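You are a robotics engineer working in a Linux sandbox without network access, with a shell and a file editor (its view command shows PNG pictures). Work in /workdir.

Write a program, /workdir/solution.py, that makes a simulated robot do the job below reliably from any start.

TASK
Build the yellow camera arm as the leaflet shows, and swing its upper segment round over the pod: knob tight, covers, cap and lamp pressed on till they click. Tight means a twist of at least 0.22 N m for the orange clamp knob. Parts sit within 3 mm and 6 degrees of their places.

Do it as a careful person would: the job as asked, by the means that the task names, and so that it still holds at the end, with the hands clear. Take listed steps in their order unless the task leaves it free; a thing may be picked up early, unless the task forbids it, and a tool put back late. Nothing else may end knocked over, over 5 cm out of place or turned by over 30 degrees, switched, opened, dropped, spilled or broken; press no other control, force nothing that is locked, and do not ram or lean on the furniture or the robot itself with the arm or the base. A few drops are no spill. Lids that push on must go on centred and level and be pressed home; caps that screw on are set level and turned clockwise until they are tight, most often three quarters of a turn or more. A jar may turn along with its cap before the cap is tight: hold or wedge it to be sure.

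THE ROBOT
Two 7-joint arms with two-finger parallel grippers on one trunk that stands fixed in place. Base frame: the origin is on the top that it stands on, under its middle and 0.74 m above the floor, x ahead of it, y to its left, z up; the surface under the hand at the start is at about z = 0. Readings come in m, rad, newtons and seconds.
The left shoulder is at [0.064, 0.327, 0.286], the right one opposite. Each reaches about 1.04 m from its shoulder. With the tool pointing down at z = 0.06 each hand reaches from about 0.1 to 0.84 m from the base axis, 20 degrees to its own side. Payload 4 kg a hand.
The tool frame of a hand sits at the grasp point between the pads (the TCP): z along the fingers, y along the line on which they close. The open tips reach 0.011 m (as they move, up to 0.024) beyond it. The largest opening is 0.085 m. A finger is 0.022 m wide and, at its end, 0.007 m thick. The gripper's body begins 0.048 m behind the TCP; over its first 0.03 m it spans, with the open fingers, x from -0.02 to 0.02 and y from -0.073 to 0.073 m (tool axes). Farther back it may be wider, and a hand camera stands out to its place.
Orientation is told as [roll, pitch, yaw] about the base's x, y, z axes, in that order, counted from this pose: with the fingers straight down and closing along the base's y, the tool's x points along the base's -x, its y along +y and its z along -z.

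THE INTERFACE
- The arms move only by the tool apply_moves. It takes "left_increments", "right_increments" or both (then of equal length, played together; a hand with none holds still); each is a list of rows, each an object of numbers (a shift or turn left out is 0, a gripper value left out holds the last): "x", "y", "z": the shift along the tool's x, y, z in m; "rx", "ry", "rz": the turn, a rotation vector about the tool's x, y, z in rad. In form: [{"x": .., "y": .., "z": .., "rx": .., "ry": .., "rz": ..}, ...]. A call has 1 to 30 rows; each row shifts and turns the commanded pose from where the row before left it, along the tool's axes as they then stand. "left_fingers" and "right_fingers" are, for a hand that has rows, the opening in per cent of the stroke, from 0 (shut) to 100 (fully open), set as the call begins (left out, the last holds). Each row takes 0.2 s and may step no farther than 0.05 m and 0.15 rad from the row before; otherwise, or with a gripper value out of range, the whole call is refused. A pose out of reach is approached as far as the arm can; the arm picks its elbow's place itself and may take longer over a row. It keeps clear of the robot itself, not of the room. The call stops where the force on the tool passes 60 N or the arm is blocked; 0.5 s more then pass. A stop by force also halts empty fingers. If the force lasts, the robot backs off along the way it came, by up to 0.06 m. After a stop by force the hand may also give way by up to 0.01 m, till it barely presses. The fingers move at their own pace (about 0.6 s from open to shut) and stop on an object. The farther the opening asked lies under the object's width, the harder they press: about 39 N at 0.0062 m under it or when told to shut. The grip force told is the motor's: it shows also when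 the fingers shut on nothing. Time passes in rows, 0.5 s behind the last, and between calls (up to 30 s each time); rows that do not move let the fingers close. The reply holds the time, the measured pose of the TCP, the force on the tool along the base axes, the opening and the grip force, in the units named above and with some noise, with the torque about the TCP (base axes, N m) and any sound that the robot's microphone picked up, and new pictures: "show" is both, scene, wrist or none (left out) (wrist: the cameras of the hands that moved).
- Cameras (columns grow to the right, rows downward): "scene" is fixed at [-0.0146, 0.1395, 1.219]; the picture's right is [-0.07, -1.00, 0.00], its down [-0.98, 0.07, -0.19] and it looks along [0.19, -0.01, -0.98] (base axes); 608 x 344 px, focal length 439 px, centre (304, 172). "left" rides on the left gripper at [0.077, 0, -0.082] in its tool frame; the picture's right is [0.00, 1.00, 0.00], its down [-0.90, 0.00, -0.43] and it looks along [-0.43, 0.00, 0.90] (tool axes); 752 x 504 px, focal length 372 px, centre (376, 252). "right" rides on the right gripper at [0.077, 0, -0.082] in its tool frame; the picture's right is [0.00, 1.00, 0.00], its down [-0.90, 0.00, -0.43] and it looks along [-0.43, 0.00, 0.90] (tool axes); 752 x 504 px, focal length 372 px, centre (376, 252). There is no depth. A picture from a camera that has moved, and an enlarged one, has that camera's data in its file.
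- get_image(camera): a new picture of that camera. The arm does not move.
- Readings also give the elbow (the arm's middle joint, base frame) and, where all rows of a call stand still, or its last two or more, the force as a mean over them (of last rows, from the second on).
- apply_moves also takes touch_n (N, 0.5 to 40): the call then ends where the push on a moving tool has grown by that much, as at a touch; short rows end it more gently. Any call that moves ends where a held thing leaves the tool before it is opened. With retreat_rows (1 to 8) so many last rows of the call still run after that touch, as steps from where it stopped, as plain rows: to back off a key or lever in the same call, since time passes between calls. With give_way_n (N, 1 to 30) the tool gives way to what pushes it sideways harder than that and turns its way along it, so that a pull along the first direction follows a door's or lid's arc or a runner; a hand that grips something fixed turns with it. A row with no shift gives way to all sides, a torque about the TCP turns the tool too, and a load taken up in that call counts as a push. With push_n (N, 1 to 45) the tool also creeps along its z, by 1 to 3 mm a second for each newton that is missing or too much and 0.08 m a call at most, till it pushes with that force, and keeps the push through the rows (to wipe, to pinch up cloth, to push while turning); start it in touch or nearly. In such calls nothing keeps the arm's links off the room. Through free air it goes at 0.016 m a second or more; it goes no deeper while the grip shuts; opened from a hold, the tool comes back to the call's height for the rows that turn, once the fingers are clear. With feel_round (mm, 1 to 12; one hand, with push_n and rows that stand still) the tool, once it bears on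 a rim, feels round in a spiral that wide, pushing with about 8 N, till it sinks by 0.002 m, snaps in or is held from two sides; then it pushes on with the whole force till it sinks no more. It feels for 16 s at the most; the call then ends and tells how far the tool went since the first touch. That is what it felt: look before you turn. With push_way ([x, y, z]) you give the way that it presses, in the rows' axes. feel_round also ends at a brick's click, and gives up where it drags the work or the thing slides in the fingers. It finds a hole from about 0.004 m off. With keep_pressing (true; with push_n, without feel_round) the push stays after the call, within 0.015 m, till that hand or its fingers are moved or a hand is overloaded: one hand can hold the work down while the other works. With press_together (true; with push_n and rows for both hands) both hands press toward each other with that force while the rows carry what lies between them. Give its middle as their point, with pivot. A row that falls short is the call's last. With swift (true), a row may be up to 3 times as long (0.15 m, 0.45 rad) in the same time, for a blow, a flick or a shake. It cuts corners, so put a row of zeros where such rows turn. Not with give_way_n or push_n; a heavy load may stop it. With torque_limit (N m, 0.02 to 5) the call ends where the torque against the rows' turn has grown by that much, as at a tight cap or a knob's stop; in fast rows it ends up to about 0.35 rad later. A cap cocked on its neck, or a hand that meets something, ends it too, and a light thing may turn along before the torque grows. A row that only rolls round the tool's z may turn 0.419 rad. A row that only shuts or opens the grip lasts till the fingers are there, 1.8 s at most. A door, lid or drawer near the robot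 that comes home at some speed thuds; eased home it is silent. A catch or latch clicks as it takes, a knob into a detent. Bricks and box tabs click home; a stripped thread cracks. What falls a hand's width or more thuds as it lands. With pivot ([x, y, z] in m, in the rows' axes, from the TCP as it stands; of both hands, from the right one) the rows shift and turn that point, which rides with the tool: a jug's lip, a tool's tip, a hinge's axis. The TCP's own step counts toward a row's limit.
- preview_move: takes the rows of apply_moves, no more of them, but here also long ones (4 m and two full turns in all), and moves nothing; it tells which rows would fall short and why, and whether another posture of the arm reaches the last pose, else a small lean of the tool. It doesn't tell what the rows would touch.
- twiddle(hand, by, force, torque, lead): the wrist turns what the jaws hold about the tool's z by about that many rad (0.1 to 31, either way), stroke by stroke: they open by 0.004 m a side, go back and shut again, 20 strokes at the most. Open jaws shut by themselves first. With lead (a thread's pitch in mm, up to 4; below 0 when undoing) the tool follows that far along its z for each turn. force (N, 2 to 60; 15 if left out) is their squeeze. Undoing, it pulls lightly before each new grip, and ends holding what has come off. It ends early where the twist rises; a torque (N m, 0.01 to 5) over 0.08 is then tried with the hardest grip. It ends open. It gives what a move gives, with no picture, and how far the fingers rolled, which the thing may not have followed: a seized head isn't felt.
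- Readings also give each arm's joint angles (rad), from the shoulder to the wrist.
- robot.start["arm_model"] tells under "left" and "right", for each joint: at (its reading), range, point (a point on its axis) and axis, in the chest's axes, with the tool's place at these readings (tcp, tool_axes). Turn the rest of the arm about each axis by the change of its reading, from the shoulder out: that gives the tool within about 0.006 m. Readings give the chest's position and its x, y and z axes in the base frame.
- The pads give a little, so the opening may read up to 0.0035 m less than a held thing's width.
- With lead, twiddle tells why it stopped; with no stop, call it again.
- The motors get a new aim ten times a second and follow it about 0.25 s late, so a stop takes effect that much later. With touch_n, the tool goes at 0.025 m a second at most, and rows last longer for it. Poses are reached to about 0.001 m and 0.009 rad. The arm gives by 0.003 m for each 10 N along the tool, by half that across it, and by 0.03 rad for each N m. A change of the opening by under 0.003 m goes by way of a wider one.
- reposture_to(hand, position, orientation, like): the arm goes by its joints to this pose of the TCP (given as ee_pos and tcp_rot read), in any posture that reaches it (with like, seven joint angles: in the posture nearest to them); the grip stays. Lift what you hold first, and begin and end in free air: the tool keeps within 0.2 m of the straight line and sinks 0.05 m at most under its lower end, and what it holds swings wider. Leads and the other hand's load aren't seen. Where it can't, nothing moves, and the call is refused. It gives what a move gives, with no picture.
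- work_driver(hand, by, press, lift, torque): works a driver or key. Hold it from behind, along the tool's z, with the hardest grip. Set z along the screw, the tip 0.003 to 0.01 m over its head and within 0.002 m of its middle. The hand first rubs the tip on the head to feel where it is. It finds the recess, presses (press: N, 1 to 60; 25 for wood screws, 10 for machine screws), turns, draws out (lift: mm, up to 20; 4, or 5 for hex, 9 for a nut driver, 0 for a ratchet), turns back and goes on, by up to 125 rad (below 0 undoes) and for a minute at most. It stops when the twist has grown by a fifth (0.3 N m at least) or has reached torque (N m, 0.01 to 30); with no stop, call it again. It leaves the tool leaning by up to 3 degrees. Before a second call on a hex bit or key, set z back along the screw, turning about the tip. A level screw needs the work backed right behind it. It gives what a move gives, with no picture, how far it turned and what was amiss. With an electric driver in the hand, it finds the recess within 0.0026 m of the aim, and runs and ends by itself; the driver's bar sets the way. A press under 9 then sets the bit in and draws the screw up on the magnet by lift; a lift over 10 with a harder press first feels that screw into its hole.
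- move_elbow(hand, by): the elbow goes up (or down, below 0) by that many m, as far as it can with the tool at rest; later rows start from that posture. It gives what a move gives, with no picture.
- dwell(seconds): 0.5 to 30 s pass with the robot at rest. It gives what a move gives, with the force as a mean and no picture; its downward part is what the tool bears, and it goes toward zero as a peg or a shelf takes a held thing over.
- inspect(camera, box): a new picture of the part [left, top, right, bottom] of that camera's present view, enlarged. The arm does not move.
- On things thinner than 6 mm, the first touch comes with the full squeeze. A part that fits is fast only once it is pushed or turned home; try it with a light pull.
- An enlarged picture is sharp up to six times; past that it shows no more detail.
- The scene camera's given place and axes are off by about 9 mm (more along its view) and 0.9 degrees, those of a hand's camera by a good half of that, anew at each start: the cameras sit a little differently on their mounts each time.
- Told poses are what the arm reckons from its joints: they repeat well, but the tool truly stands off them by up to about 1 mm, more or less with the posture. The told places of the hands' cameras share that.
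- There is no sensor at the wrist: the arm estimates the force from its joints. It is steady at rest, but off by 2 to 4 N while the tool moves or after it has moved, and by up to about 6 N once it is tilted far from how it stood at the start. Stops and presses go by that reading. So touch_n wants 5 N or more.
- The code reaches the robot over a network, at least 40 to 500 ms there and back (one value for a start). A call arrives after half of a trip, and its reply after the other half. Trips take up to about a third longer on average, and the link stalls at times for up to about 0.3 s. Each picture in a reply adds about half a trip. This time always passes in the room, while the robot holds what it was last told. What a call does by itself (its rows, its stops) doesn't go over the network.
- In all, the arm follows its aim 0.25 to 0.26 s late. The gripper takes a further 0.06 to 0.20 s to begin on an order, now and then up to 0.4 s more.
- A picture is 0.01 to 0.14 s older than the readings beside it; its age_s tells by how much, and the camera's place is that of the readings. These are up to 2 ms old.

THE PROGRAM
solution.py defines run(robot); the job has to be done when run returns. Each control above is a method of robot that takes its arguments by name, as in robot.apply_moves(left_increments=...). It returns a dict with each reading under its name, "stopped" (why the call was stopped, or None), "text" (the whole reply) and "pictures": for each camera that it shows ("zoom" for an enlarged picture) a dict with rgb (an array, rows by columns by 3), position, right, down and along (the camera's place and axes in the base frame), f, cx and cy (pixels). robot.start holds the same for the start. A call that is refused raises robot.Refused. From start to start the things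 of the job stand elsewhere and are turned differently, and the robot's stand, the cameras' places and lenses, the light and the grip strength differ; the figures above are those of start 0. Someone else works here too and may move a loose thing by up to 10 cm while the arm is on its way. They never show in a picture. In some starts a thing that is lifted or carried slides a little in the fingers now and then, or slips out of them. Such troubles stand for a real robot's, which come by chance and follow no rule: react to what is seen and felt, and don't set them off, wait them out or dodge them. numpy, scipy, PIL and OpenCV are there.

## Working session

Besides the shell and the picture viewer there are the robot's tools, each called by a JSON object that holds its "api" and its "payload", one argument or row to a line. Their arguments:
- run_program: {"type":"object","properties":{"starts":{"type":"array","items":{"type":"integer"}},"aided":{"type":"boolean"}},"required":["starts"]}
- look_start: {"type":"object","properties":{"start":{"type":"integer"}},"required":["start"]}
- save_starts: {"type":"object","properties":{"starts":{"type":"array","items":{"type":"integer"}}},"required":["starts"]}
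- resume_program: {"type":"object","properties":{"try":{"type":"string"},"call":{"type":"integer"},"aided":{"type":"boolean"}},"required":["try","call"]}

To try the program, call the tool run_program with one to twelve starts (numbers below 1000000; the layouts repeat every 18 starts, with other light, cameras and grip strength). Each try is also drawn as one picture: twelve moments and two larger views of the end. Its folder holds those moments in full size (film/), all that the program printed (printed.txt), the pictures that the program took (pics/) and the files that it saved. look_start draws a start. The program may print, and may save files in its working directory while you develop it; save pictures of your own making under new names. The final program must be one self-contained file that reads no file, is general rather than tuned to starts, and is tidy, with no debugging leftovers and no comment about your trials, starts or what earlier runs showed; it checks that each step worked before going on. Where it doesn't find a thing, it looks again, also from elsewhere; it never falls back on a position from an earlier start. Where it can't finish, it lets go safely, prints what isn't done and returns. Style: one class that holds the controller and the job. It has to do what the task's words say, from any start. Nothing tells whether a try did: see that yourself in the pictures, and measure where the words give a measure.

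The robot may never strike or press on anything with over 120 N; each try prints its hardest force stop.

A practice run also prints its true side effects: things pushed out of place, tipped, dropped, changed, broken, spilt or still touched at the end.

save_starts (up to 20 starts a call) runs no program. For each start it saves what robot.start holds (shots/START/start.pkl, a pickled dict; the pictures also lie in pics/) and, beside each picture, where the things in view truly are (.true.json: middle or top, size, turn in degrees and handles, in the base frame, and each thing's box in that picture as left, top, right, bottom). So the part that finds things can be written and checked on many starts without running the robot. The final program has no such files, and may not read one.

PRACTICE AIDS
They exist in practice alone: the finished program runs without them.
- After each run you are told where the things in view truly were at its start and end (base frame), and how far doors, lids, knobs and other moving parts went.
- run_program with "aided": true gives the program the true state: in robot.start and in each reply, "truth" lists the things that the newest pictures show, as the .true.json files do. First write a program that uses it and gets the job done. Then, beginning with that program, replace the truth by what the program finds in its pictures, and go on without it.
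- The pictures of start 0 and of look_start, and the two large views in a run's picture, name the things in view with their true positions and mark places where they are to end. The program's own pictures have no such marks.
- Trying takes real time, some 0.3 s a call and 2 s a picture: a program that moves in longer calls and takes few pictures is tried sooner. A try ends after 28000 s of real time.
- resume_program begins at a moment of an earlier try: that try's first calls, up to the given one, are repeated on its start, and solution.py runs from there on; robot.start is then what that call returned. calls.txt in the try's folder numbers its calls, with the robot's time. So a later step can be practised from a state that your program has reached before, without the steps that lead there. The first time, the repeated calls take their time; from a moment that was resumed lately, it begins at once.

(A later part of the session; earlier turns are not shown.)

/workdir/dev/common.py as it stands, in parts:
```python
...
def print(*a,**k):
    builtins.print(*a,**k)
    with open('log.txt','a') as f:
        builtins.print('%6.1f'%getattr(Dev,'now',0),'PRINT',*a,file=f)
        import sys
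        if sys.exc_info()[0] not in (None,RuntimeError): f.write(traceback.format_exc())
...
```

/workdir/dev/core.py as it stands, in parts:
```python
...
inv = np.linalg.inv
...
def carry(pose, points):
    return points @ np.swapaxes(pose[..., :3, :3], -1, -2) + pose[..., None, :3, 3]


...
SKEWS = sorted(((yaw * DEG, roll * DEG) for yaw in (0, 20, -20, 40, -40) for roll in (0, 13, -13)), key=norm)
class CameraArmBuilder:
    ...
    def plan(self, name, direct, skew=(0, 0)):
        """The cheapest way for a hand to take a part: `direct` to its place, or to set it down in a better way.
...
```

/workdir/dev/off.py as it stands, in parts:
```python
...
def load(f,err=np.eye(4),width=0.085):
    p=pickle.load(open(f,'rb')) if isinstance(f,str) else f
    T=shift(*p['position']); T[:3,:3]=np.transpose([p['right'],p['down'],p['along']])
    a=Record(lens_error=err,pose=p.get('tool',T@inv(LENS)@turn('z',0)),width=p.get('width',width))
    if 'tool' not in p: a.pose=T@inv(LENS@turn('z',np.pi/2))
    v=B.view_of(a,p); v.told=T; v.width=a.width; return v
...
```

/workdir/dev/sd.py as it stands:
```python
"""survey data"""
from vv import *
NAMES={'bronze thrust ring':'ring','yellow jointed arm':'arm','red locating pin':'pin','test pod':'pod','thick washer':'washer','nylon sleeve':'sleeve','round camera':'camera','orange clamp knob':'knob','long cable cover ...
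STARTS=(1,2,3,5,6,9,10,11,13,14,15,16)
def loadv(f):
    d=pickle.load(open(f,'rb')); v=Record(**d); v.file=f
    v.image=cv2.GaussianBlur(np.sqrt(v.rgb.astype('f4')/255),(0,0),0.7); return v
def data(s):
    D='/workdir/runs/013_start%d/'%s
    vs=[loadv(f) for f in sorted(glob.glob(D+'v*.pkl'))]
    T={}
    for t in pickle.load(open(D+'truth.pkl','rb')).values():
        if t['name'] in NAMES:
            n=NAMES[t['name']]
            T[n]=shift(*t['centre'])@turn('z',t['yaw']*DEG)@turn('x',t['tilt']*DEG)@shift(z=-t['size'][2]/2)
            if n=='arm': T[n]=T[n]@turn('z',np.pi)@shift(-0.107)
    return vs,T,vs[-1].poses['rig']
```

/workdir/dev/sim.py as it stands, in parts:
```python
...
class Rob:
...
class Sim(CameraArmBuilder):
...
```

```bash
cd /workdir/dev; cat src/50_finding.py
```

```text
    # ---- Finding things

    @functools.cache
    def template(self, name, lean):
        """The edges of a resting thing from above, at the level where most of them lie."""
        shape, rest = SHAPES[name], turn('y', lean * DEG)
        rest = shift(*-self.bounds(name, rest).mean(0)[:2], -self.lowest(name, rest)) @ rest
        edges = self.edges_from(np.array([0, 0, 0.3]), [(shape, rest)], 0.0015)
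        near = np.exp(-((edges[:, 2] - edges[:, 2:3]) / 0.007) ** 2)
        best = np.argmax(near.sum(1) * (0.02 + edges[:, 2]) ** 0.3)
        reach = norm(edges[:, :2], axis=1).max()
        turned = lean % 180 or shape[0].core.any()
        yaws = np.arange(0, 180 if name in ('short', 'long') else 360, 7.5 if turned else 360) * DEG
        return Record(points=edges[:, :2] @ (1, 1j), values=-near[best] / near[best].sum() * np.exp(2j * heading(edges[:, 3:])),
                      level=edges[best, 2], rest=rest, reach=reach, cell=np.clip(reach / 20, 0.0017, 0.007), yaws=yaws)

    def candidates(self, view, name, lean=0, count=3, deck=None):
        """The poses in which the edges and the colour of a thing, at rest on the bench or a deck, suit a view best."""
        template, floor = self.template(name, lean), self.top_of(deck)
        colour = self.painted(view, self.colour_of(name, template.rest))
        cell, eye, level = template.cell, view.pose[:3, 3], floor + template.level
        spots = self.on_level(view, np.argwhere(colour[::3, ::3])[:, ::-1] * 3, level)
        spots = spots[(norm(spots - eye, axis=1) < 1.7 * eye[2]) & self.in_sight(view, spots) & self.over(deck, spots), :2]
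        if len(spots) < 4:
            return []
        low = spots.min(0) - 2 * template.reach
        size = [next_fast_len(int(span / cell)) for span in spots.max(0) + 2 * template.reach - low]
        points = np.dstack(np.broadcast_arrays(*np.meshgrid(*(a + cell * np.arange(n) for a, n in zip(low, size))), level))
        pixels, shown = self.pixels(view, points).astype('f4'), self.in_sight(view, points, 6)
        sharp = cv2.GaussianBlur(view.image, (0, 0), max(0.3, 0.4 * cell * view.f / (eye[2] - level)))
        flat, colour, mat, fresh = (cv2.remap(image, pixels, None, cv2.INTER_LINEAR)
                                    for image in (sharp, colour, self.painted(view, 'mat'), view.fresh))
        span = int(2 * template.reach / cell)
        weight = np.minimum(cv2.blur(colour * shown, (span, span)) / 0.04, 1) * (1 + cv2.blur(mat, (2 * span, 2 * span)))
        weight *= self.over(deck, points)
        field = fft2(self.edge_field(flat, 0.8) * shown * fresh)
        scores = []
        for yaw in template.yaws:
            spots, mask = template.points * np.exp(1j * yaw) / cell, np.zeros(size[::-1], 'c8')
            np.add.at(mask, (np.round(spots.imag).astype(int) % size[1], np.round(spots.real).astype(int) % size[0]),
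                      template.values * np.exp(2j * yaw))
            scores.append(ifft2(field * fft2(mask).conj()).real * weight)
        scores, found = np.array(scores), []
        while len(found) < count and scores.max() > 0.25:
            k, v, u = np.unravel_index(scores.argmax(), scores.shape)
            found.append(shift(*points[v, u, :2], floor) @ turn('z', template.yaws[k]) @ template.rest)
            scores[np.cos(template.yaws - template.yaws[k]) > -0.5, max(v - span // 3, 0):v + span // 3, max(u - span // 3, 0):u + span // 3] = 0
        return found

    def outline(self, view, name, pose):
        """The pixels that a thing covers, and the share of its edges that is in sight."""
        eye = carry(inv(pose), view.pose[:3, 3])[0]
        points = carry(pose, np.vstack([self.contours(s, eye, 0.004)[:, :3] for s in SHAPES[name] if not s.hollow]))
        mask = np.zeros(view.rgb.shape[:2], np.uint8)
        cv2.fillConvexPoly(mask, cv2.convexHull(np.round(self.pixels(view, points)).astype(np.int32)), 1)
        return mask, self.in_sight(view, points).mean()

    def frame_of(self, name, pose):
        """A level frame in the middle of a thing, with x along its length."""
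        return shift(*self.bounds(name, pose).mean(0)) @ turn('z', heading(pose[:, 2 * self.lies(pose) * (name != 'arm')]))

    @staticmethod
    def lies(pose):
        return int(abs(pose[2, 2]) < 0.7)

    @staticmethod
    def colour_of(name, pose):
        """The pod is as white as the washer but for its lid."""
        return 'washer' if name == 'pod' and pose[2, 2] < 0.7 else name

    def top_of(self, deck):
        """The height of the plate, of a segment of the yellow arm, or of the bench."""
        return self.poses[deck][2, 3] + SHAPES[deck][0].high if deck else 0.0

    def over(self, deck, points):
        if deck is None:
            return True
        s = SHAPES[deck][0]
        return norm(np.maximum(abs(carry(inv(self.poses[deck]), points) - s.at)[..., :2] - s.core, 0), axis=-1) < s.radius

    def floor_under(self, point):
        return max(self.top_of(deck) for deck in (None, *DECKS)
                   if deck is None or deck in self.poses and self.top_of(deck) < point[2] + 0.005 and self.over(deck, point))

    def sighting(self, view, name, pose, depth=0):
        """Fits a thing that rests near this pose, and scores it by its edges, its colour and what is round it.

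        A ring or washer on its edge mirrors the bench but for its rim, and can only be made out on the bare mat.
        """
        middle, bottom = self.bounds(name, pose).mean(0), self.lowest(name, pose)
        floor = bottom if depth else self.floor_under(middle)
        pose = shift(*(view.pose[:3, 3] - middle) * (floor - bottom) / (view.pose[2, 3] - middle[2])) @ pose
        spread, turned = 0.002 + 0.002 * (name == 'arm'), self.lies(pose) or SHAPES[name][0].core.any()
        found = self.fit([(view, [(SHAPES[name], pose)])], self.frame_of(name, pose),
                         (spread, spread, depth or 0.002 * self.lies(pose), 0, 0, 0.04 * turned),
                         self.others(name, middle) if depth else ())
        pose = found.move @ pose
        mask, shown = self.outline(view, name, pose)
        around = cv2.dilate(mask, np.ones((9, 9), np.uint8)) - mask
        colour, edgewise = self.colour_of(name, pose), name in ('ring', 'washer') and self.lies(pose)
        colour = min(1, cv2.mean(self.painted(view, colour), mask)[0] / COLOURS[colour].share / (0.2 if edgewise else 1))
        ground = cv2.mean(self.painted(view, 'arm' if floor > 0.05 else 'mat'), around)[0]
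        ground = ground * (floor == 0) if edgewise else 0.5 + 0.5 * max(ground, 0.5 * (floor > 0))
        return Record(name=name, pose=pose, middle=self.bounds(name, pose).mean(0), askew=False,
                      score=found.support * colour * shown * ground)

    def others(self, name, point):
        """The shapes and poses of the other things near a point."""
        poses = {**self.poses, **{arm.held: arm.pose @ arm.hold for arm in self.arms if arm.held}}
        return [(SHAPES[other], pose) for other, pose in poses.items() if other != name and norm(pose[:3, 3] - point) < 0.3]

    def refit(self, view, name, pose, spread, frame=None, within=1.0):
        """Fits one thing to a view; all the others near it only hide it."""
        frame = self.frame_of(name, pose) if frame is None else frame
        found = self.fit([(view, [(SHAPES[name], pose)])], frame, spread, self.others(name, frame[:3, 3]), within)
        found.pose = found.move @ pose
        return found

    def follow_up(self, view, name, pose, spread, wide, frame, within=1.0):
        """Fits a thing near where it was; if that is poor, a `wide` search tells whether it has been shifted."""
        found = self.refit(view, name, pose, spread, frame, within)
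        if found.support > 0.55:
            return found
        farther = self.refit(view, name, self.refit(view, name, pose, wide, frame, within).pose, 1.3 * np.array(spread), frame, within)
        return farther if farther.support > found.support + 0.08 else found

    def likeliest_rest(self, view, name, pose):
        """Of all the ways in which a part may rest where it was seen, the one that explains the most edges."""
        middle = self.bounds(name, pose).mean(0)
        spot = shift(*middle[:2], self.floor_under(middle)) @ turn('z', heading(pose[:, 0]))
        poses = [spot @ turn('z', yaw * DEG) @ self.template(name, lean).rest
                 for lean in (0, *TUMBLES[name]) for yaw in range(0, 360, 24 if lean % 180 else 360)]
        fits = [self.refit(view, name, each, (0.004, 0.004, 0.001, 0, 0, 0.12 * self.lies(each) + 0.03 * (len(PARTS[name].turns) < 3)))
                for each in poses]
        return max(fits, key=lambda found: found.count * (found.support - 0.35)).pose

    def unexplained(self, view, name):
        """A view without the edges of all known things but one."""
        known = np.zeros(view.fresh.shape, 'f4')
        for other in self.poses.keys() - {name}:
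            points = self.edges_from(view.pose[:3, 3], [(SHAPES[other], self.poses[other])], 0.002)[:, :3]
            columns, rows = np.round(self.pixels(view, points[self.in_sight(view, points)])).astype(int).T
            known[rows, columns] = 1
        return Record(**{**vars(view), 'fresh': 1 - cv2.dilate(known, cv2.getStructuringElement(cv2.MORPH_ELLIPSE, (7, 7)))})

    def place_of(self, name):
        return self.poses[PARTS[name].base] @ PARTS[name].place

    def at_place(self, name):
        """Whether a part stands upright in the mouth of its place, at whatever depth."""
        offset = (self.poses[name] - self.place_of(name))[:3, 3]
        return self.poses[name][2, 2] > 0.99 and norm(offset[:2]) < 0.005 and -0.005 < offset[2] < PARTS[name].entry

    def yellow_patch(self, view):
        """The pixels of the largest yellow patch in a view, if it is larger than a drawing on the leaflet."""
        yellow = cv2.morphologyEx(self.painted(view, 'arm').astype(np.uint8), cv2.MORPH_OPEN, np.ones((5, 5), np.uint8))
        _, labels, figures, _ = cv2.connectedComponentsWithStats(cv2.morphologyEx(yellow, cv2.MORPH_CLOSE, np.ones((11, 11), np.uint8)))
        areas = figures[:, cv2.CC_STAT_AREA] * (np.arange(len(figures)) > 0)
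        return (labels == areas.argmax()) & (areas.max() > (0.07 * view.f / view.pose[2, 3]) ** 2)

    def outline_fits(self, view, patch):
        """Poses of the yellow arm, tried from all sides, in which it covers a patch and little else; the best come first."""
        spots, eye = self.on_level(view, np.argwhere(patch)[::7, ::-1], 0.04), view.pose[:3, 3]
        along = np.linalg.svd(spots - spots.mean(0), full_matrices=False)[2][0]
        sight, nearness = spots.mean(0) - eye, 0.26 / np.ptp(spots @ along)
        grid = np.dstack(np.meshgrid(*(np.arange(0, count, 2) for count in patch.shape[::-1])))
        weights = self.in_sight(view, self.on_level(view, grid, 0.04)) * (1 - 2 * patch[::2, ::2].astype('f4'))
        rims = [self.contours(s, np.ones(3), 0.006)[:, :3] for s in SHAPES['arm'] if not s.hollow]
        centred = shift(*-self.bounds('arm', np.eye(4)).mean(0))

        def pose_at(step, yaw, pitch, roll):
            middle = eye + sight * (np.clip(nearness * np.cos(pitch), 0.7, 1) + 0.06 * step[2])
            return shift(*middle) @ turn('z', heading(along) + yaw) @ turn('y', pitch) @ motion(step * (0.012, 0.012, 0, 0.3, 0.2, 0.1)) @ turn('x', roll) @ centred

        def misfit(*where):
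            pose, covered = pose_at(*where), np.zeros(weights.shape, np.uint8)
            for rim in rims:
                cv2.fillConvexPoly(covered, cv2.convexHull(np.int32(8 * self.pixels(view, carry(pose, rim)))), 1, shift=4)
            return np.sum(weights * covered)

        fits = []
        for start in itertools.product((0, np.pi), (0, 35 * DEG, -35 * DEG), np.arange(0, 360, 30) * DEG):
            step = np.zeros(6)
            for size in (1, 0.5):
                step = minimize(misfit, step, start, 'Nelder-Mead', options=dict(initial_simplex=step + size * np.eye(7, 6), maxfev=200)).x
            fits.append((misfit(step, *start), pose_at(step, *start)))
        return [pose for _, pose in sorted(fits, key=lambda fit: fit[0])]

    def fallen_arm(self, view):
        """Sightings of the yellow arm in any pose at all: it may lie overturned and lean on other things."""
        patch, seen = self.yellow_patch(view), []
        for pose in self.outline_fits(view, patch)[:16] if patch.any() else ():
            for share in (1, 1, 0.5):
                found = self.refit(view, 'arm', pose, share * ARM_ASKEW)
                pose = found.pose
            mask, shown = self.outline(view, 'arm', pose)
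            seen.append(Record(name='arm', pose=pose, middle=self.bounds('arm', pose).mean(0), askew=True,
                               score=0.85 * found.support * shown * mask[patch].mean()))
        return seen

    def hung_up(self, view, name):
        """Sightings of a part that hangs askew in the mouth of its place, or lies across it."""
        seen, half = [], shift(z=min(self.bounds(name, np.eye(4)).mean(0)[2], 0.022))
        tilts = [turn('z', way * DEG) @ turn('y', lean * DEG) @ turn('z', -way * DEG)
                 for lean, step in ((22, 60), (55, 30))[:1 + (name == 'pod')] for way in range(0, 360, step)]
        for height, tilt in itertools.product(np.arange(0.003, PARTS[name].entry + 0.003, 0.01), tilts):
            pose = shift(z=height) @ self.place_of(name) @ half @ tilt @ inv(half)
            for share in (1, 0.5):
                pose = self.refit(view, name, pose, share * PART_ASKEW).pose
            seen.append(self.sighting(view, name, pose, 0.001))
            seen[-1].askew, seen[-1].score = True, 0.9 * seen[-1].score
        return seen

    def hunt(self, view, name):
        """Sightings of a part that may have fallen: anyhow and anywhere within reach, or into its place."""
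        masked, spec, spots = self.unexplained(view, name), PARTS[name], []
        seen = [self.sighting(masked, name, pose) for deck in (None, *self.poses.keys() & DECKS[1:])
                for lean in LEANS.get(name, (0,)) + TUMBLES.get(name, ())
                for pose in self.candidates(masked, name, lean, 2 if deck else 5, deck)]
        seen = [each for each in seen if self.thing_distance(self.arms[0], each.middle, self.loose, True) > 0
                and carry(inv(self.poses['rig']), each.middle)[0, 0] < 0.2]
        for each in sorted(seen, key=lambda sighting: -sighting.score):
            if name in TUMBLES and len(spots) < 3 and all(norm(each.middle - spot) > 0.025 for spot in spots):
                spots.append(each.middle)
                seen.append(self.sighting(masked, name, self.likeliest_rest(masked, name, each.pose)))
        seen += [self.sighting(view, name, shift(z=height) @ self.place_of(name), 0.002)
                 for height in np.arange(spec.proud, spec.entry, 0.008)]
        if all(each.score < 0.6 for each in seen):
            seen += self.fallen_arm(view) if name == 'arm' else self.hung_up(view, name)
        for each in seen:
            each.score *= 0.75 ** sum(each.score < 0.6 and norm(each.middle - spot) < 0.025 for spot in self.failures)
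        return seen

    def best_sightings(self):
        """For each loose thing its best sighting, where no better one of another thing has that spot."""
        best = {}
        for each in sorted(self.sightings, key=lambda sighting: -sighting.score):
            if each.name not in best and all(norm((each.middle - other.middle)[:2]) > 0.025 for other in best.values()):
                best[each.name] = each
        return best

    def askew(self, name):
        """Whether a thing was seen in none of its usual rests."""
        return name in self.loose and self.best_sightings()[name].askew

    def forget(self, name):
        """Drops what was seen of a thing, and of anything on its spot."""
        middle = self.bounds(name, self.poses.pop(name)).mean(0)
        self.sightings = [each for each in self.sightings if each.name != name and norm((each.middle - middle)[:2]) > 0.025]
        self.last_seen[name] = middle
        self.loose.discard(name)

    def lose(self, name):
        self.forget(name)
        self.loose.add(name)

    def failure(self, name, what):
        """Loses a part, marks the spot as doubtful, and returns the error that tells why."""
        self.lose(name)
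        self.failures.append(self.last_seen[name])
        return RuntimeError(f'the {name} {what}')

    def notice(self, view):
        """Notes the loose things that a view shows."""
        seen = [self.sighting(view, name, pose) for name in sorted(self.loose - self.last_seen.keys())
                for lean in LEANS.get(name, (0,)) for pose in self.candidates(view, name, lean)]
        seen = [each for each in seen if each.score > 0.38]
        seen += [each for name in self.loose & self.last_seen.keys() for each in self.hunt(view, name) if each.score > 0.3]
        self.sightings += seen
        self.poses = {name: pose for name, pose in self.poses.items() if name not in self.loose}
        self.poses.update({name: each.pose for name, each in self.best_sightings().items()})
        self.chart(view, [each for each in seen if each.name in self.poses and norm(each.pose[:3, 3] - self.poses[each.name][:3, 3]) < 0.015])

    def chart(self, view, known):
        """Maps the bare mat behind the plate; from the first unknown thing backwards all counts as taken."""
        bare = self.painted(view, 'mat')
        for each in known:
            bare = np.maximum(bare, cv2.dilate(self.outline(view, each.name, each.pose)[0], np.ones((9, 9), np.uint8)))
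        cells = carry(self.poses['rig'], REAR)
        shown = cv2.remap(bare, self.pixels(view, cells).astype('f4'), None, cv2.INTER_LINEAR)
        self.bare |= (shown > 0.5) & self.in_sight(view, cells)
        taken = cv2.morphologyEx((~self.bare).astype(np.uint8), cv2.MORPH_OPEN, np.ones((3, 3), np.uint8))
        self.clutter = CELL * (cv2.distanceTransform(1 - np.maximum.accumulate(taken), cv2.DIST_L2, 5) - 0.5)

    def view_at(self, point, distance, points=None):
        """Takes whichever empty hand suits best over a point and returns what it sees, if any gets there."""
        yaws, leans = np.meshgrid(np.arange(0, 360, 30) * DEG + self.random.uniform(0, 0.5), np.array([0, -14, -28, 15]) * DEG)
        cameras = shift(*point) @ turn('z', yaws.ravel()) @ DOWN @ turn('x', leans.ravel() + 0.1) @ shift(z=-distance)
        sight = np.array([(*carry(LENS, np.array([0, 0, z]))[0], 0.03) for z in np.arange(0.12, distance - 0.12, 0.05)])
        options = []
        for arm in self.arms:
            q, slack = self.inverse(arm, cameras @ turn('x', -0.1) @ inv(LENS))
            usable = (slack > 0.1) & (self.clearance(arm, q, FULLY_OPEN, ahead=True) > 0.03) & (arm.held is None)
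            blocked = np.clip(0.04 - self.clearance(arm, q, arm.width, sight.reshape(-1, 4)), 0, 0.05)
            costs = 0.4 * norm(q - arm.q, axis=1) + 3 * abs(leans.ravel() + 0.1) + 60 * blocked
            options += [(cost, arm, posture) for cost, posture in zip(costs[usable], q[usable])]
        if not options:
            return None
        _, arm, q = min(options, key=lambda option: option[0])
        self.travel(arm, q)
        if arm.width < FULLY_OPEN - 0.005:
            self.set_fingers(arm, FULLY_OPEN)
        return self.look(arm, points)

    def spot_rig(self, view):
        """Looks for the rig in one view and notes it if it shows clearly."""
        for pose in self.candidates(view, 'rig'):
            found = self.fit([(view, [(SHAPES['rig'], pose)])], pose @ shift(-0.05, -0.1), (0.004, 0.004, 0, 0, 0, 0.03))
            if found.support > 0.65 and found.count > 300:
                self.poses['rig'] = found.move @ pose
                return True
        return False

    def find_rig(self):
        """Calibrates the cameras and finds the rig, turning the hands about where they are if need be."""
        for arm in self.arms:
            arm.first_view = self.view_of(arm, self.robot.start['pictures'][arm.side])
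            self.calibrate(arm, arm.first_view)
        if any(self.spot_rig(arm.first_view) for arm in self.arms):
            return
        for roll in (0, 1.5, -1.5):
            for arm in self.arms:
                self.go(arm, self.tucked(arm.q[0], roll))
                view = self.look(arm)
                self.calibrate(arm, view)
                if self.spot_rig(view):
                    return
        raise RuntimeError('the base plate is not in sight')

    def look_over(self, spot, distance=0.42):
        """Looks down on a spot, and notes what is there."""
        view = self.view_at(spot, distance)
        if view is not None:
            self.notice(view)

    def search(self, name):
        """Looks about till a loose thing shows clearly, beginning round the spot where it was last."""
        spots, near = carry(self.poses['rig'], SURVEY), self.last_seen.get(name)
        if near is not None:
            spots = np.array([near * (1, 1, 0), *spots[np.argsort(norm(spots - near, axis=1))]])
        for count, spot in enumerate([*spots, *spots + self.random.uniform(-0.12, 0.12, spots.shape) * (1, 1, 0)]):
            best = self.best_sightings().get(name)
            if best and best.score > (0.55 if count < 2 else 0.45 if count < 6 else 0.3):
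                return
            self.look_over(spot)

    def survey(self):
        """Finds the rig, then the parts and whatever else stands on the bench."""
        self.find_rig()
        for arm in self.arms:
            self.notice(arm.first_view)
        for spot in carry(self.poses['rig'], SURVEY):
            self.look_over(spot)
        for name in PARTS:
            self.search(name)
        return True
```

```bash
cd /workdir/dev; cat > /tmp/chk1.py <<'E'
import sys; sys.path.insert(0,'/workdir/dev')
from sim import *
st=pickle.loads(pickle.load(open('/tmp/end_9_11.pkl','rb'))[0])
r=Rob(9); b=Sim(r); r.b=b; vars(b).update(st)
b.poses['pin']=b.true['pin']; b.failures=[]
np.set_printoptions(precision=3,suppress=True)
print(b.true['pin'], carry(inv(b.poses['rig']),b.true['pin'][:3,3]))
print([a.rest for a in b.arms])
for n,p in b.poses.items(): print(n,p[:3,3])
print(b.plan('pin',True), [bool(b.plan('pin',False,s)) for s in SKEWS])
for a in b.arms: a.rest=None
print(bool(b.plan('pin',True)), [bool(b.plan('pin',False,s)) for s in SKEWS])
E
python3 /tmp/chk1.py
```

```text
[[-0.053  0.86  -0.508 -0.033]
 [-0.09  -0.511 -0.855  0.105]
 [-0.995  0.     0.105  0.004]
 [ 0.     0.     0.     1.   ]] [[-0.199  0.327  0.004]]
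[array([ 0.8 , -0.1 ,  0.  ,  0.65,  0.  ,  0.7 , -2.  ]), array([-1.9  ,  0.25 ,  0.   ,  1.7  ,  0.   ,  1.192,  2.   ])]
rig [0.34  0.015 0.   ]
long [ 0.029 -0.123  0.   ]
short [ 0.732 -0.347  0.   ]
holder [0.193 0.166 0.   ]
camera [ 0.115 -0.054  0.   ]
lamp [ 0.432 -0.324  0.   ]
cap [ 0.372 -0.283  0.   ]
washer [0.012 0.103 0.   ]
knob [0.148 0.061 0.   ]
sleeve [ 0.382 -0.366  0.   ]
pod [ 0.429 -0.219  0.008]
ring [0.34  0.015 0.08 ]
lower [ 0.46  -0.105  0.088]
upper [ 0.46  -0.105  0.088]
pin [-0.033  0.105  0.004]
None [False, False, False, False, False, False, False, False, False, False, False, False, False, False, False]
False [False, False, False, False, False, False, False, False, False, False, False, False, False, False, False]
```

```bash
cd /workdir/dev; pkill -f sim.py; awk 'length>125 {print FILENAME":"FNR": "length}' src/* | wc -l; awk 'length>120 {c++} END{print c}' src/*; awk 'length>130 {print FILENAME":"FNR": "$0}' src/* | cut -c1-220; python3 -c "import pyflakes" ; python3 -c "import black"; cat build.py
```

```text
30
60
src/30_motion.py:153:             prisms += [self.rod(places[1] + 0.15 * (places[3] - places[1]), places[3], 0.065), self.rod(places[3], places[5], 0.07)]
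src/30_motion.py:238:         targets = [goal, arm.q, *np.where(slack[:, None] > 0, lifted, np.tile(ends, (3, 1))), *(self.tucked(q[0], q[6]) for q in ends)]
src/30_motion.py:252:                 middle = own[self.random.integers(len(own))][-1] if count % 4 < 2 else self.tucked(self.random.uniform(*np.sort(ends[:, 0])), 0)
src/30_motion.py:273:                 reply = self.call('reposture_to', hand=arm.side, position=way[-1].tolist(), orientation=angles.tolist(), like=goal.tolist())
src/30_motion.py:291:         rows_work = self.slack(arm, expected).min() > 0.02 and len(self.free_part(arm, expected, path[[0, -1]], 0.015)) == len(path)
src/50_finding.py:48:             scores[np.cos(template.yaws - template.yaws[k]) > -0.5, max(v - span // 3, 0):v + span // 3, max(u - span // 3, 0):u + span // 3] = 0
src/50_finding.py:125:         farther = self.refit(view, name, self.refit(view, name, pose, wide, frame, within).pose, 1.3 * np.array(spread), frame, within)
src/50_finding.py:134:         fits = [self.refit(view, name, each, (0.004, 0.004, 0.001, 0, 0, 0.12 * self.lies(each) + 0.03 * (len(PARTS[name].turns) < 3)))
src/50_finding.py:158:         _, labels, figures, _ = cv2.connectedComponentsWithStats(cv2.morphologyEx(yellow, cv2.MORPH_CLOSE, np.ones((11, 11), np.uint8)))
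src/50_finding.py:174:             return shift(*middle) @ turn('z', heading(along) + yaw) @ turn('y', pitch) @ motion(step * (0.012, 0.012, 0, 0.3, 0.2, 0.1)) @ turn('x', roll) @ centred
src/50_finding.py:186:                 step = minimize(misfit, step, start, 'Nelder-Mead', options=dict(initial_simplex=step + size * np.eye(7, 6), maxfev=200)).x
src/50_finding.py:273:         self.chart(view, [each for each in seen if each.name in self.poses and norm(each.pose[:3, 3] - self.poses[each.name][:3, 3]) < 0.015])
src/60_handling.py:81:             ways = shift(z=np.array([0, 0, 0.5, 1, 1]) * (spec.entry - spec.drop) + (0, 0.008, 0.004, 0.01, high)) @ tools[:, None]
src/60_handling.py:107:             leans = 0 if direct or name not in TUMBLES else np.array([min(abs(self.leans_in_reach(name, hold)), default=np.inf) for hold in holds])
src/60_handling.py:238:         found = self.follow_up(view, arm.held, pose, (0.0015, 0.0007, 0.001, 0.004, 0.03, 0.004), (0.005, 0.0007, 0.005, 0, 0.15, 0), pads)
src/60_handling.py:300:         tools = goal @ shift(top[0], 0, top[1] + 0.011 * abs(np.sin(tilts))) @ turn('z', yaws) @ DOWN @ turn('y', tilts) @ shift(z=-fingertip(top[2]))
src/60_handling.py:339:         base = self.follow_up(view, spec.base, before, (0.002, 0.002, 0.0007, 0, 0, 0.003), (0.005, 0.005, 0, 0, 0, 0.015), mouth, 0.09)
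src/60_handling.py:376:         tool = shift(*goal[:3, 3]) @ shift(z=PARTS[name].tips + fingertip(PARTS[name].width)) @ turn('z', heading(arm.pose[:, 0])) @ DOWN
src/70_job.py:54:         grips = np.array([shift(x, 0, 0.0405 + 0.011 * (np.cos(tilt) + abs(np.sin(tilt)))) @ turn('z', yaw) @ DOWN @ turn('y', tilt)
"""build.py [devfile]: joins dev/src/*.py (and a dev tail) into solution.py; the plain join goes to dev/core.py"""
import glob,sys
src=''.join(open(f).read() for f in sorted(glob.glob('/workdir/dev/src/*.py')))
open('/workdir/dev/core.py','w').write(src)
if len(sys.argv)>1 and sys.argv[1]=='core': sys.exit()
tail=''.join('\n\n'+open(f).read() for f in sys.argv[1:])
open('/workdir/solution.py','w').write(src+tail)Traceback (most recent call last):
  File "<string>", line 1, in <module>
    import pyflakes
ModuleNotFoundError: No module named 'pyflakes'
Traceback (most recent call last):
  File "<string>", line 1, in <module>
    import black
ModuleNotFoundError: No module named 'black'
```

```bash
cd /workdir/dev; cp -r src /tmp/src_039; awk 'length>120 {print FILENAME":"FNR": "$0}' src/* | sed 's/^src\///; s/_[a-z]*\.py//' | cut -c1-230; cat ed.py
```

```text
20:7: LOWER = [block(25.6, 0, 27.8, at=(85, 0), core=(85, 0)), block(20.3, 0, 27.8, at=(197.5, 0), core=(27.5, 0), taper=-0.19),
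20:27:     'pin': [solid((0, 0, 2.5, 0, 3.8, 2.5, 3.8, 42, 7.5, 42, 7.5, 46.5, 9, 48.5, 9, 61, 8.6, 62.5, 7.5, 63.6, 6, 64, 0, 64))],
30:86:                       lens=LENS, lens_support=0, first_view=None, held=None, hold=None, tries=0, parked=False, rest=None)
30:153:             prisms += [self.rod(places[1] + 0.15 * (places[3] - places[1]), places[3], 0.065), self.rod(places[3], places[5], 0.07)]
30:202:         centres = np.concatenate([carry(pose, balls[:, :3]), places[:, one] * (1 - share) + places[:, other] * share], 1)
30:214:         """A row of postures as far as it keeps its margin and height; near the tight ends of a trip it only has to gain room."""
30:220:         return path[np.cumprod((clear[2:] >= np.minimum(margin, needed)) & (tool[2:, 2] > np.minimum(0.15, height))) > 0]
30:237:         lifted, slack = self.inverse(arm, (shift(z=[[0.06], [0.12], [0.2]]) @ self.forward(arm, ends)[0]).reshape(-1, 4, 4))
30:238:         targets = [goal, arm.q, *np.where(slack[:, None] > 0, lifted, np.tile(ends, (3, 1))), *(self.tucked(q[0], q[6]) for q in ends)]
30:250:             margin, own, opposite = np.clip(0.024 - count * 0.00003, 0.006, 0.02), trees[count % 2], trees[1 - count % 2]
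30:252:                 middle = own[self.random.integers(len(own))][-1] if count % 4 < 2 else self.tucked(self.random.uniform(*np.sort(ends[:, 0])), 0)
30:253:                 targets.append(np.clip(middle + self.random.normal(0, 1, 7) * (0.3, 0.35, 0, 0.35, 0.3, 0.35, 1), *TRAVEL_RANGE))
30:262:             chain = chain[next((i for i, path in paths if len(self.free_part(arm, path, ends, margin)) == len(path)), 1):]
30:270:         if norm(np.diff(way, axis=0), axis=1).sum() < 0.6 and way[:, 2].min() > way[[0, -1], 2].min() - 0.04 or not splits:
30:273:                 reply = self.call('reposture_to', hand=arm.side, position=way[-1].tolist(), orientation=angles.tolist(), like=goal.tolist())
30:291:         rows_work = self.slack(arm, expected).min() > 0.02 and len(self.free_part(arm, expected, path[[0, -1]], 0.015)) == len(path)
50:15:         return Record(points=edges[:, :2] @ (1, 1j), values=-near[best] / near[best].sum() * np.exp(2j * heading(edges[:, 3:])),
50:24:         spots = spots[(norm(spots - eye, axis=1) < 1.7 * eye[2]) & self.in_sight(view, spots) & self.over(deck, spots), :2]
50:29:         points = np.dstack(np.broadcast_arrays(*np.meshgrid(*(a + cell * np.arange(n) for a, n in zip(low, size))), level))
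50:35:         weight = np.minimum(cv2.blur(colour * shown, (span, span)) / 0.04, 1) * (1 + cv2.blur(mat, (2 * span, 2 * span)))
50:48:             scores[np.cos(template.yaws - template.yaws[k]) > -0.5, max(v - span // 3, 0):v + span // 3, max(u - span // 3, 0):u + span // 3] = 0
50:61:         return shift(*self.bounds(name, pose).mean(0)) @ turn('z', heading(pose[:, 2 * self.lies(pose) * (name != 'arm')]))
50:80:         return norm(np.maximum(abs(carry(inv(self.poses[deck]), points) - s.at)[..., :2] - s.core, 0), axis=-1) < s.radius
50:84:                    if deck is None or deck in self.poses and self.top_of(deck) < point[2] + 0.005 and self.over(deck, point))
50:102:         colour = min(1, cv2.mean(self.painted(view, colour), mask)[0] / COLOURS[colour].share / (0.2 if edgewise else 1))
50:111:         return [(SHAPES[other], pose) for other, pose in poses.items() if other != name and norm(pose[:3, 3] - point) < 0.3]
50:125:         farther = self.refit(view, name, self.refit(view, name, pose, wide, frame, within).pose, 1.3 * np.array(spread), frame, within)
50:134:         fits = [self.refit(view, name, each, (0.004, 0.004, 0.001, 0, 0, 0.12 * self.lies(each) + 0.03 * (len(PARTS[name].turns) < 3)))
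50:145:         return Record(**{**vars(view), 'fresh': 1 - cv2.dilate(known, cv2.getStructuringElement(cv2.MORPH_ELLIPSE, (7, 7)))})
50:158:         _, labels, figures, _ = cv2.connectedComponentsWithStats(cv2.morphologyEx(yellow, cv2.MORPH_CLOSE, np.ones((11, 11), np.uint8)))
50:163:         """Poses of the yellow arm, tried from all sides, in which it covers a patch and little else; the best come first."""
50:174:             return shift(*middle) @ turn('z', heading(along) + yaw) @ turn('y', pitch) @ motion(step * (0.012, 0.012, 0, 0.3, 0.2, 0.1)) @ turn('x', roll) @ centred
50:179:                 cv2.fillConvexPoly(covered, cv2.convexHull(np.int32(8 * self.pixels(view, carry(pose, rim)))), 1, shift=4)
50:186:                 step = minimize(misfit, step, start, 'Nelder-Mead', options=dict(initial_simplex=step + size * np.eye(7, 6), maxfev=200)).x
50:250:         self.sightings = [each for each in self.sightings if each.name != name and norm((each.middle - middle)[:2]) > 0.025]
50:269:         seen += [each for name in self.loose & self.last_seen.keys() for each in self.hunt(view, name) if each.score > 0.3]
50:273:         self.chart(view, [each for each in seen if each.name in self.poses and norm(each.pose[:3, 3] - self.poses[each.name][:3, 3]) < 0.015])
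50:288:         yaws, leans = np.meshgrid(np.arange(0, 360, 30) * DEG + self.random.uniform(0, 0.5), np.array([0, -14, -28, 15]) * DEG)
50:309:             found = self.fit([(view, [(SHAPES['rig'], pose)])], pose @ shift(-0.05, -0.1), (0.004, 0.004, 0, 0, 0, 0.03))
60:29:         rise = drop if upright else np.maximum(self.lowest(name, pose) + 0.0015 + drop - middles[..., 2], 0.008 * (name == 'arm'))
60:31:         lines = (pose @ turn('x', self.on_side(name) * np.pi / 2) @ turn('z', np.arange(count) * 2 * np.pi / count))[:, :3, 1]
60:42:         return shift(z=np.maximum(floor + 0.0005 - (carry(tools, balls[:, :3])[..., 2] - balls[:, 3]).min(1), 0)) @ tools
60:62:             costs[usable] = np.where(clear.min(1) > -0.0003, 6 * tight ** 2 + 8 * np.maximum(0.22 - slack[usable], 0), np.inf)
60:80:         for aside, high in ((-0.08, 0.035), (0.08, 0.035), (0, 0.035)) if name == 'arm' else ((-0.02, 0.035), (-0.02, 0.075)):
60:81:             ways = shift(z=np.array([0, 0, 0.5, 1, 1]) * (spec.entry - spec.drop) + (0, 0.008, 0.004, 0.01, high)) @ tools[:, None]
60:86:             usable = (shut > -0.0015) & (room > 0.004) & (abs(hold[1, 2]) < 0.2) & (name != 'knob' or hold[2, 2] < -0.98)
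60:107:             leans = 0 if direct or name not in TUMBLES else np.array([min(abs(self.leans_in_reach(name, hold)), default=np.inf) for hold in holds])
60:129:             rests = turn('y', [*self.leans_in_reach(name, arm.hold)] or [0]) @ turn('z', np.pi / 2 - heading(arm.hold[1]))
60:137:         room = np.minimum(room, 0.04) * np.all((spots > MAT[0] + balls[:, 3:]) & (spots < MAT[1] - balls[:, 3:]), (1, 2))
60:177:         """Finds a loose part, looks closely if it lies on its side or may have fallen, and returns the doubt about its pose."""
60:238:         found = self.follow_up(view, arm.held, pose, (0.0015, 0.0007, 0.001, 0.004, 0.03, 0.004), (0.005, 0.0007, 0.005, 0, 0.15, 0), pads)
60:300:         tools = goal @ shift(top[0], 0, top[1] + 0.011 * abs(np.sin(tilts))) @ turn('z', yaws) @ DOWN @ turn('y', tilts) @ shift(z=-fingertip(top[2]))
60:335:             view = self.look(arm, np.vstack([self.bounds(name, arm.pose @ arm.hold), self.bounds(name, goal), mouth[:3, 3]]))
60:339:         base = self.follow_up(view, spec.base, before, (0.002, 0.002, 0.0007, 0, 0, 0.003), (0.005, 0.005, 0, 0, 0, 0.015), mouth, 0.09)
60:364:             found = view and self.refit(view, name, goal, (0.001, 0.001, 0.003, 0, 0, 0.01 * (len(PARTS[name].turns) < 3)))
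60:376:         tool = shift(*goal[:3, 3]) @ shift(z=PARTS[name].tips + fingertip(PARTS[name].width)) @ turn('z', heading(arm.pose[:, 0])) @ DOWN
70:42:         """Poses of the upper segment from where it is to its detent, and back about the post till the head is over the pod."""
70:54:         grips = np.array([shift(x, 0, 0.0405 + 0.011 * (np.cos(tilt) + abs(np.sin(tilt)))) @ turn('z', yaw) @ DOWN @ turn('y', tilt)
70:58:             ways = np.concatenate([ways[:, :1], shift(z=0.06) @ ways[:, :1], ways[:, 1:], shift(z=0.06) @ ways[:, -1:]], 1)
70:61:             options.append(Record(arm=arm, last=last, cost=costs.min(), q=q[costs.argmin()], grip=grips[costs.argmin()]))
def sub(f,a,b):
    import glob
    p=glob.glob('/workdir/dev/src/'+f+'*')[0] if f[0].isdigit() else '/workdir/dev/'+f
    s=open(p).read(); assert s.count(a)==1,(f,s.count(a),a); open(p,'w').write(s.replace(a,b))
def between(f,a,b,new):
    import glob
    p=glob.glob('/workdir/dev/src/'+f+'*')[0]; s=open(p).read(); i=s.index(a); j=s.index(b,i) if b else len(s); open(p,'w').write(s[:i]+new+s[j:])
```

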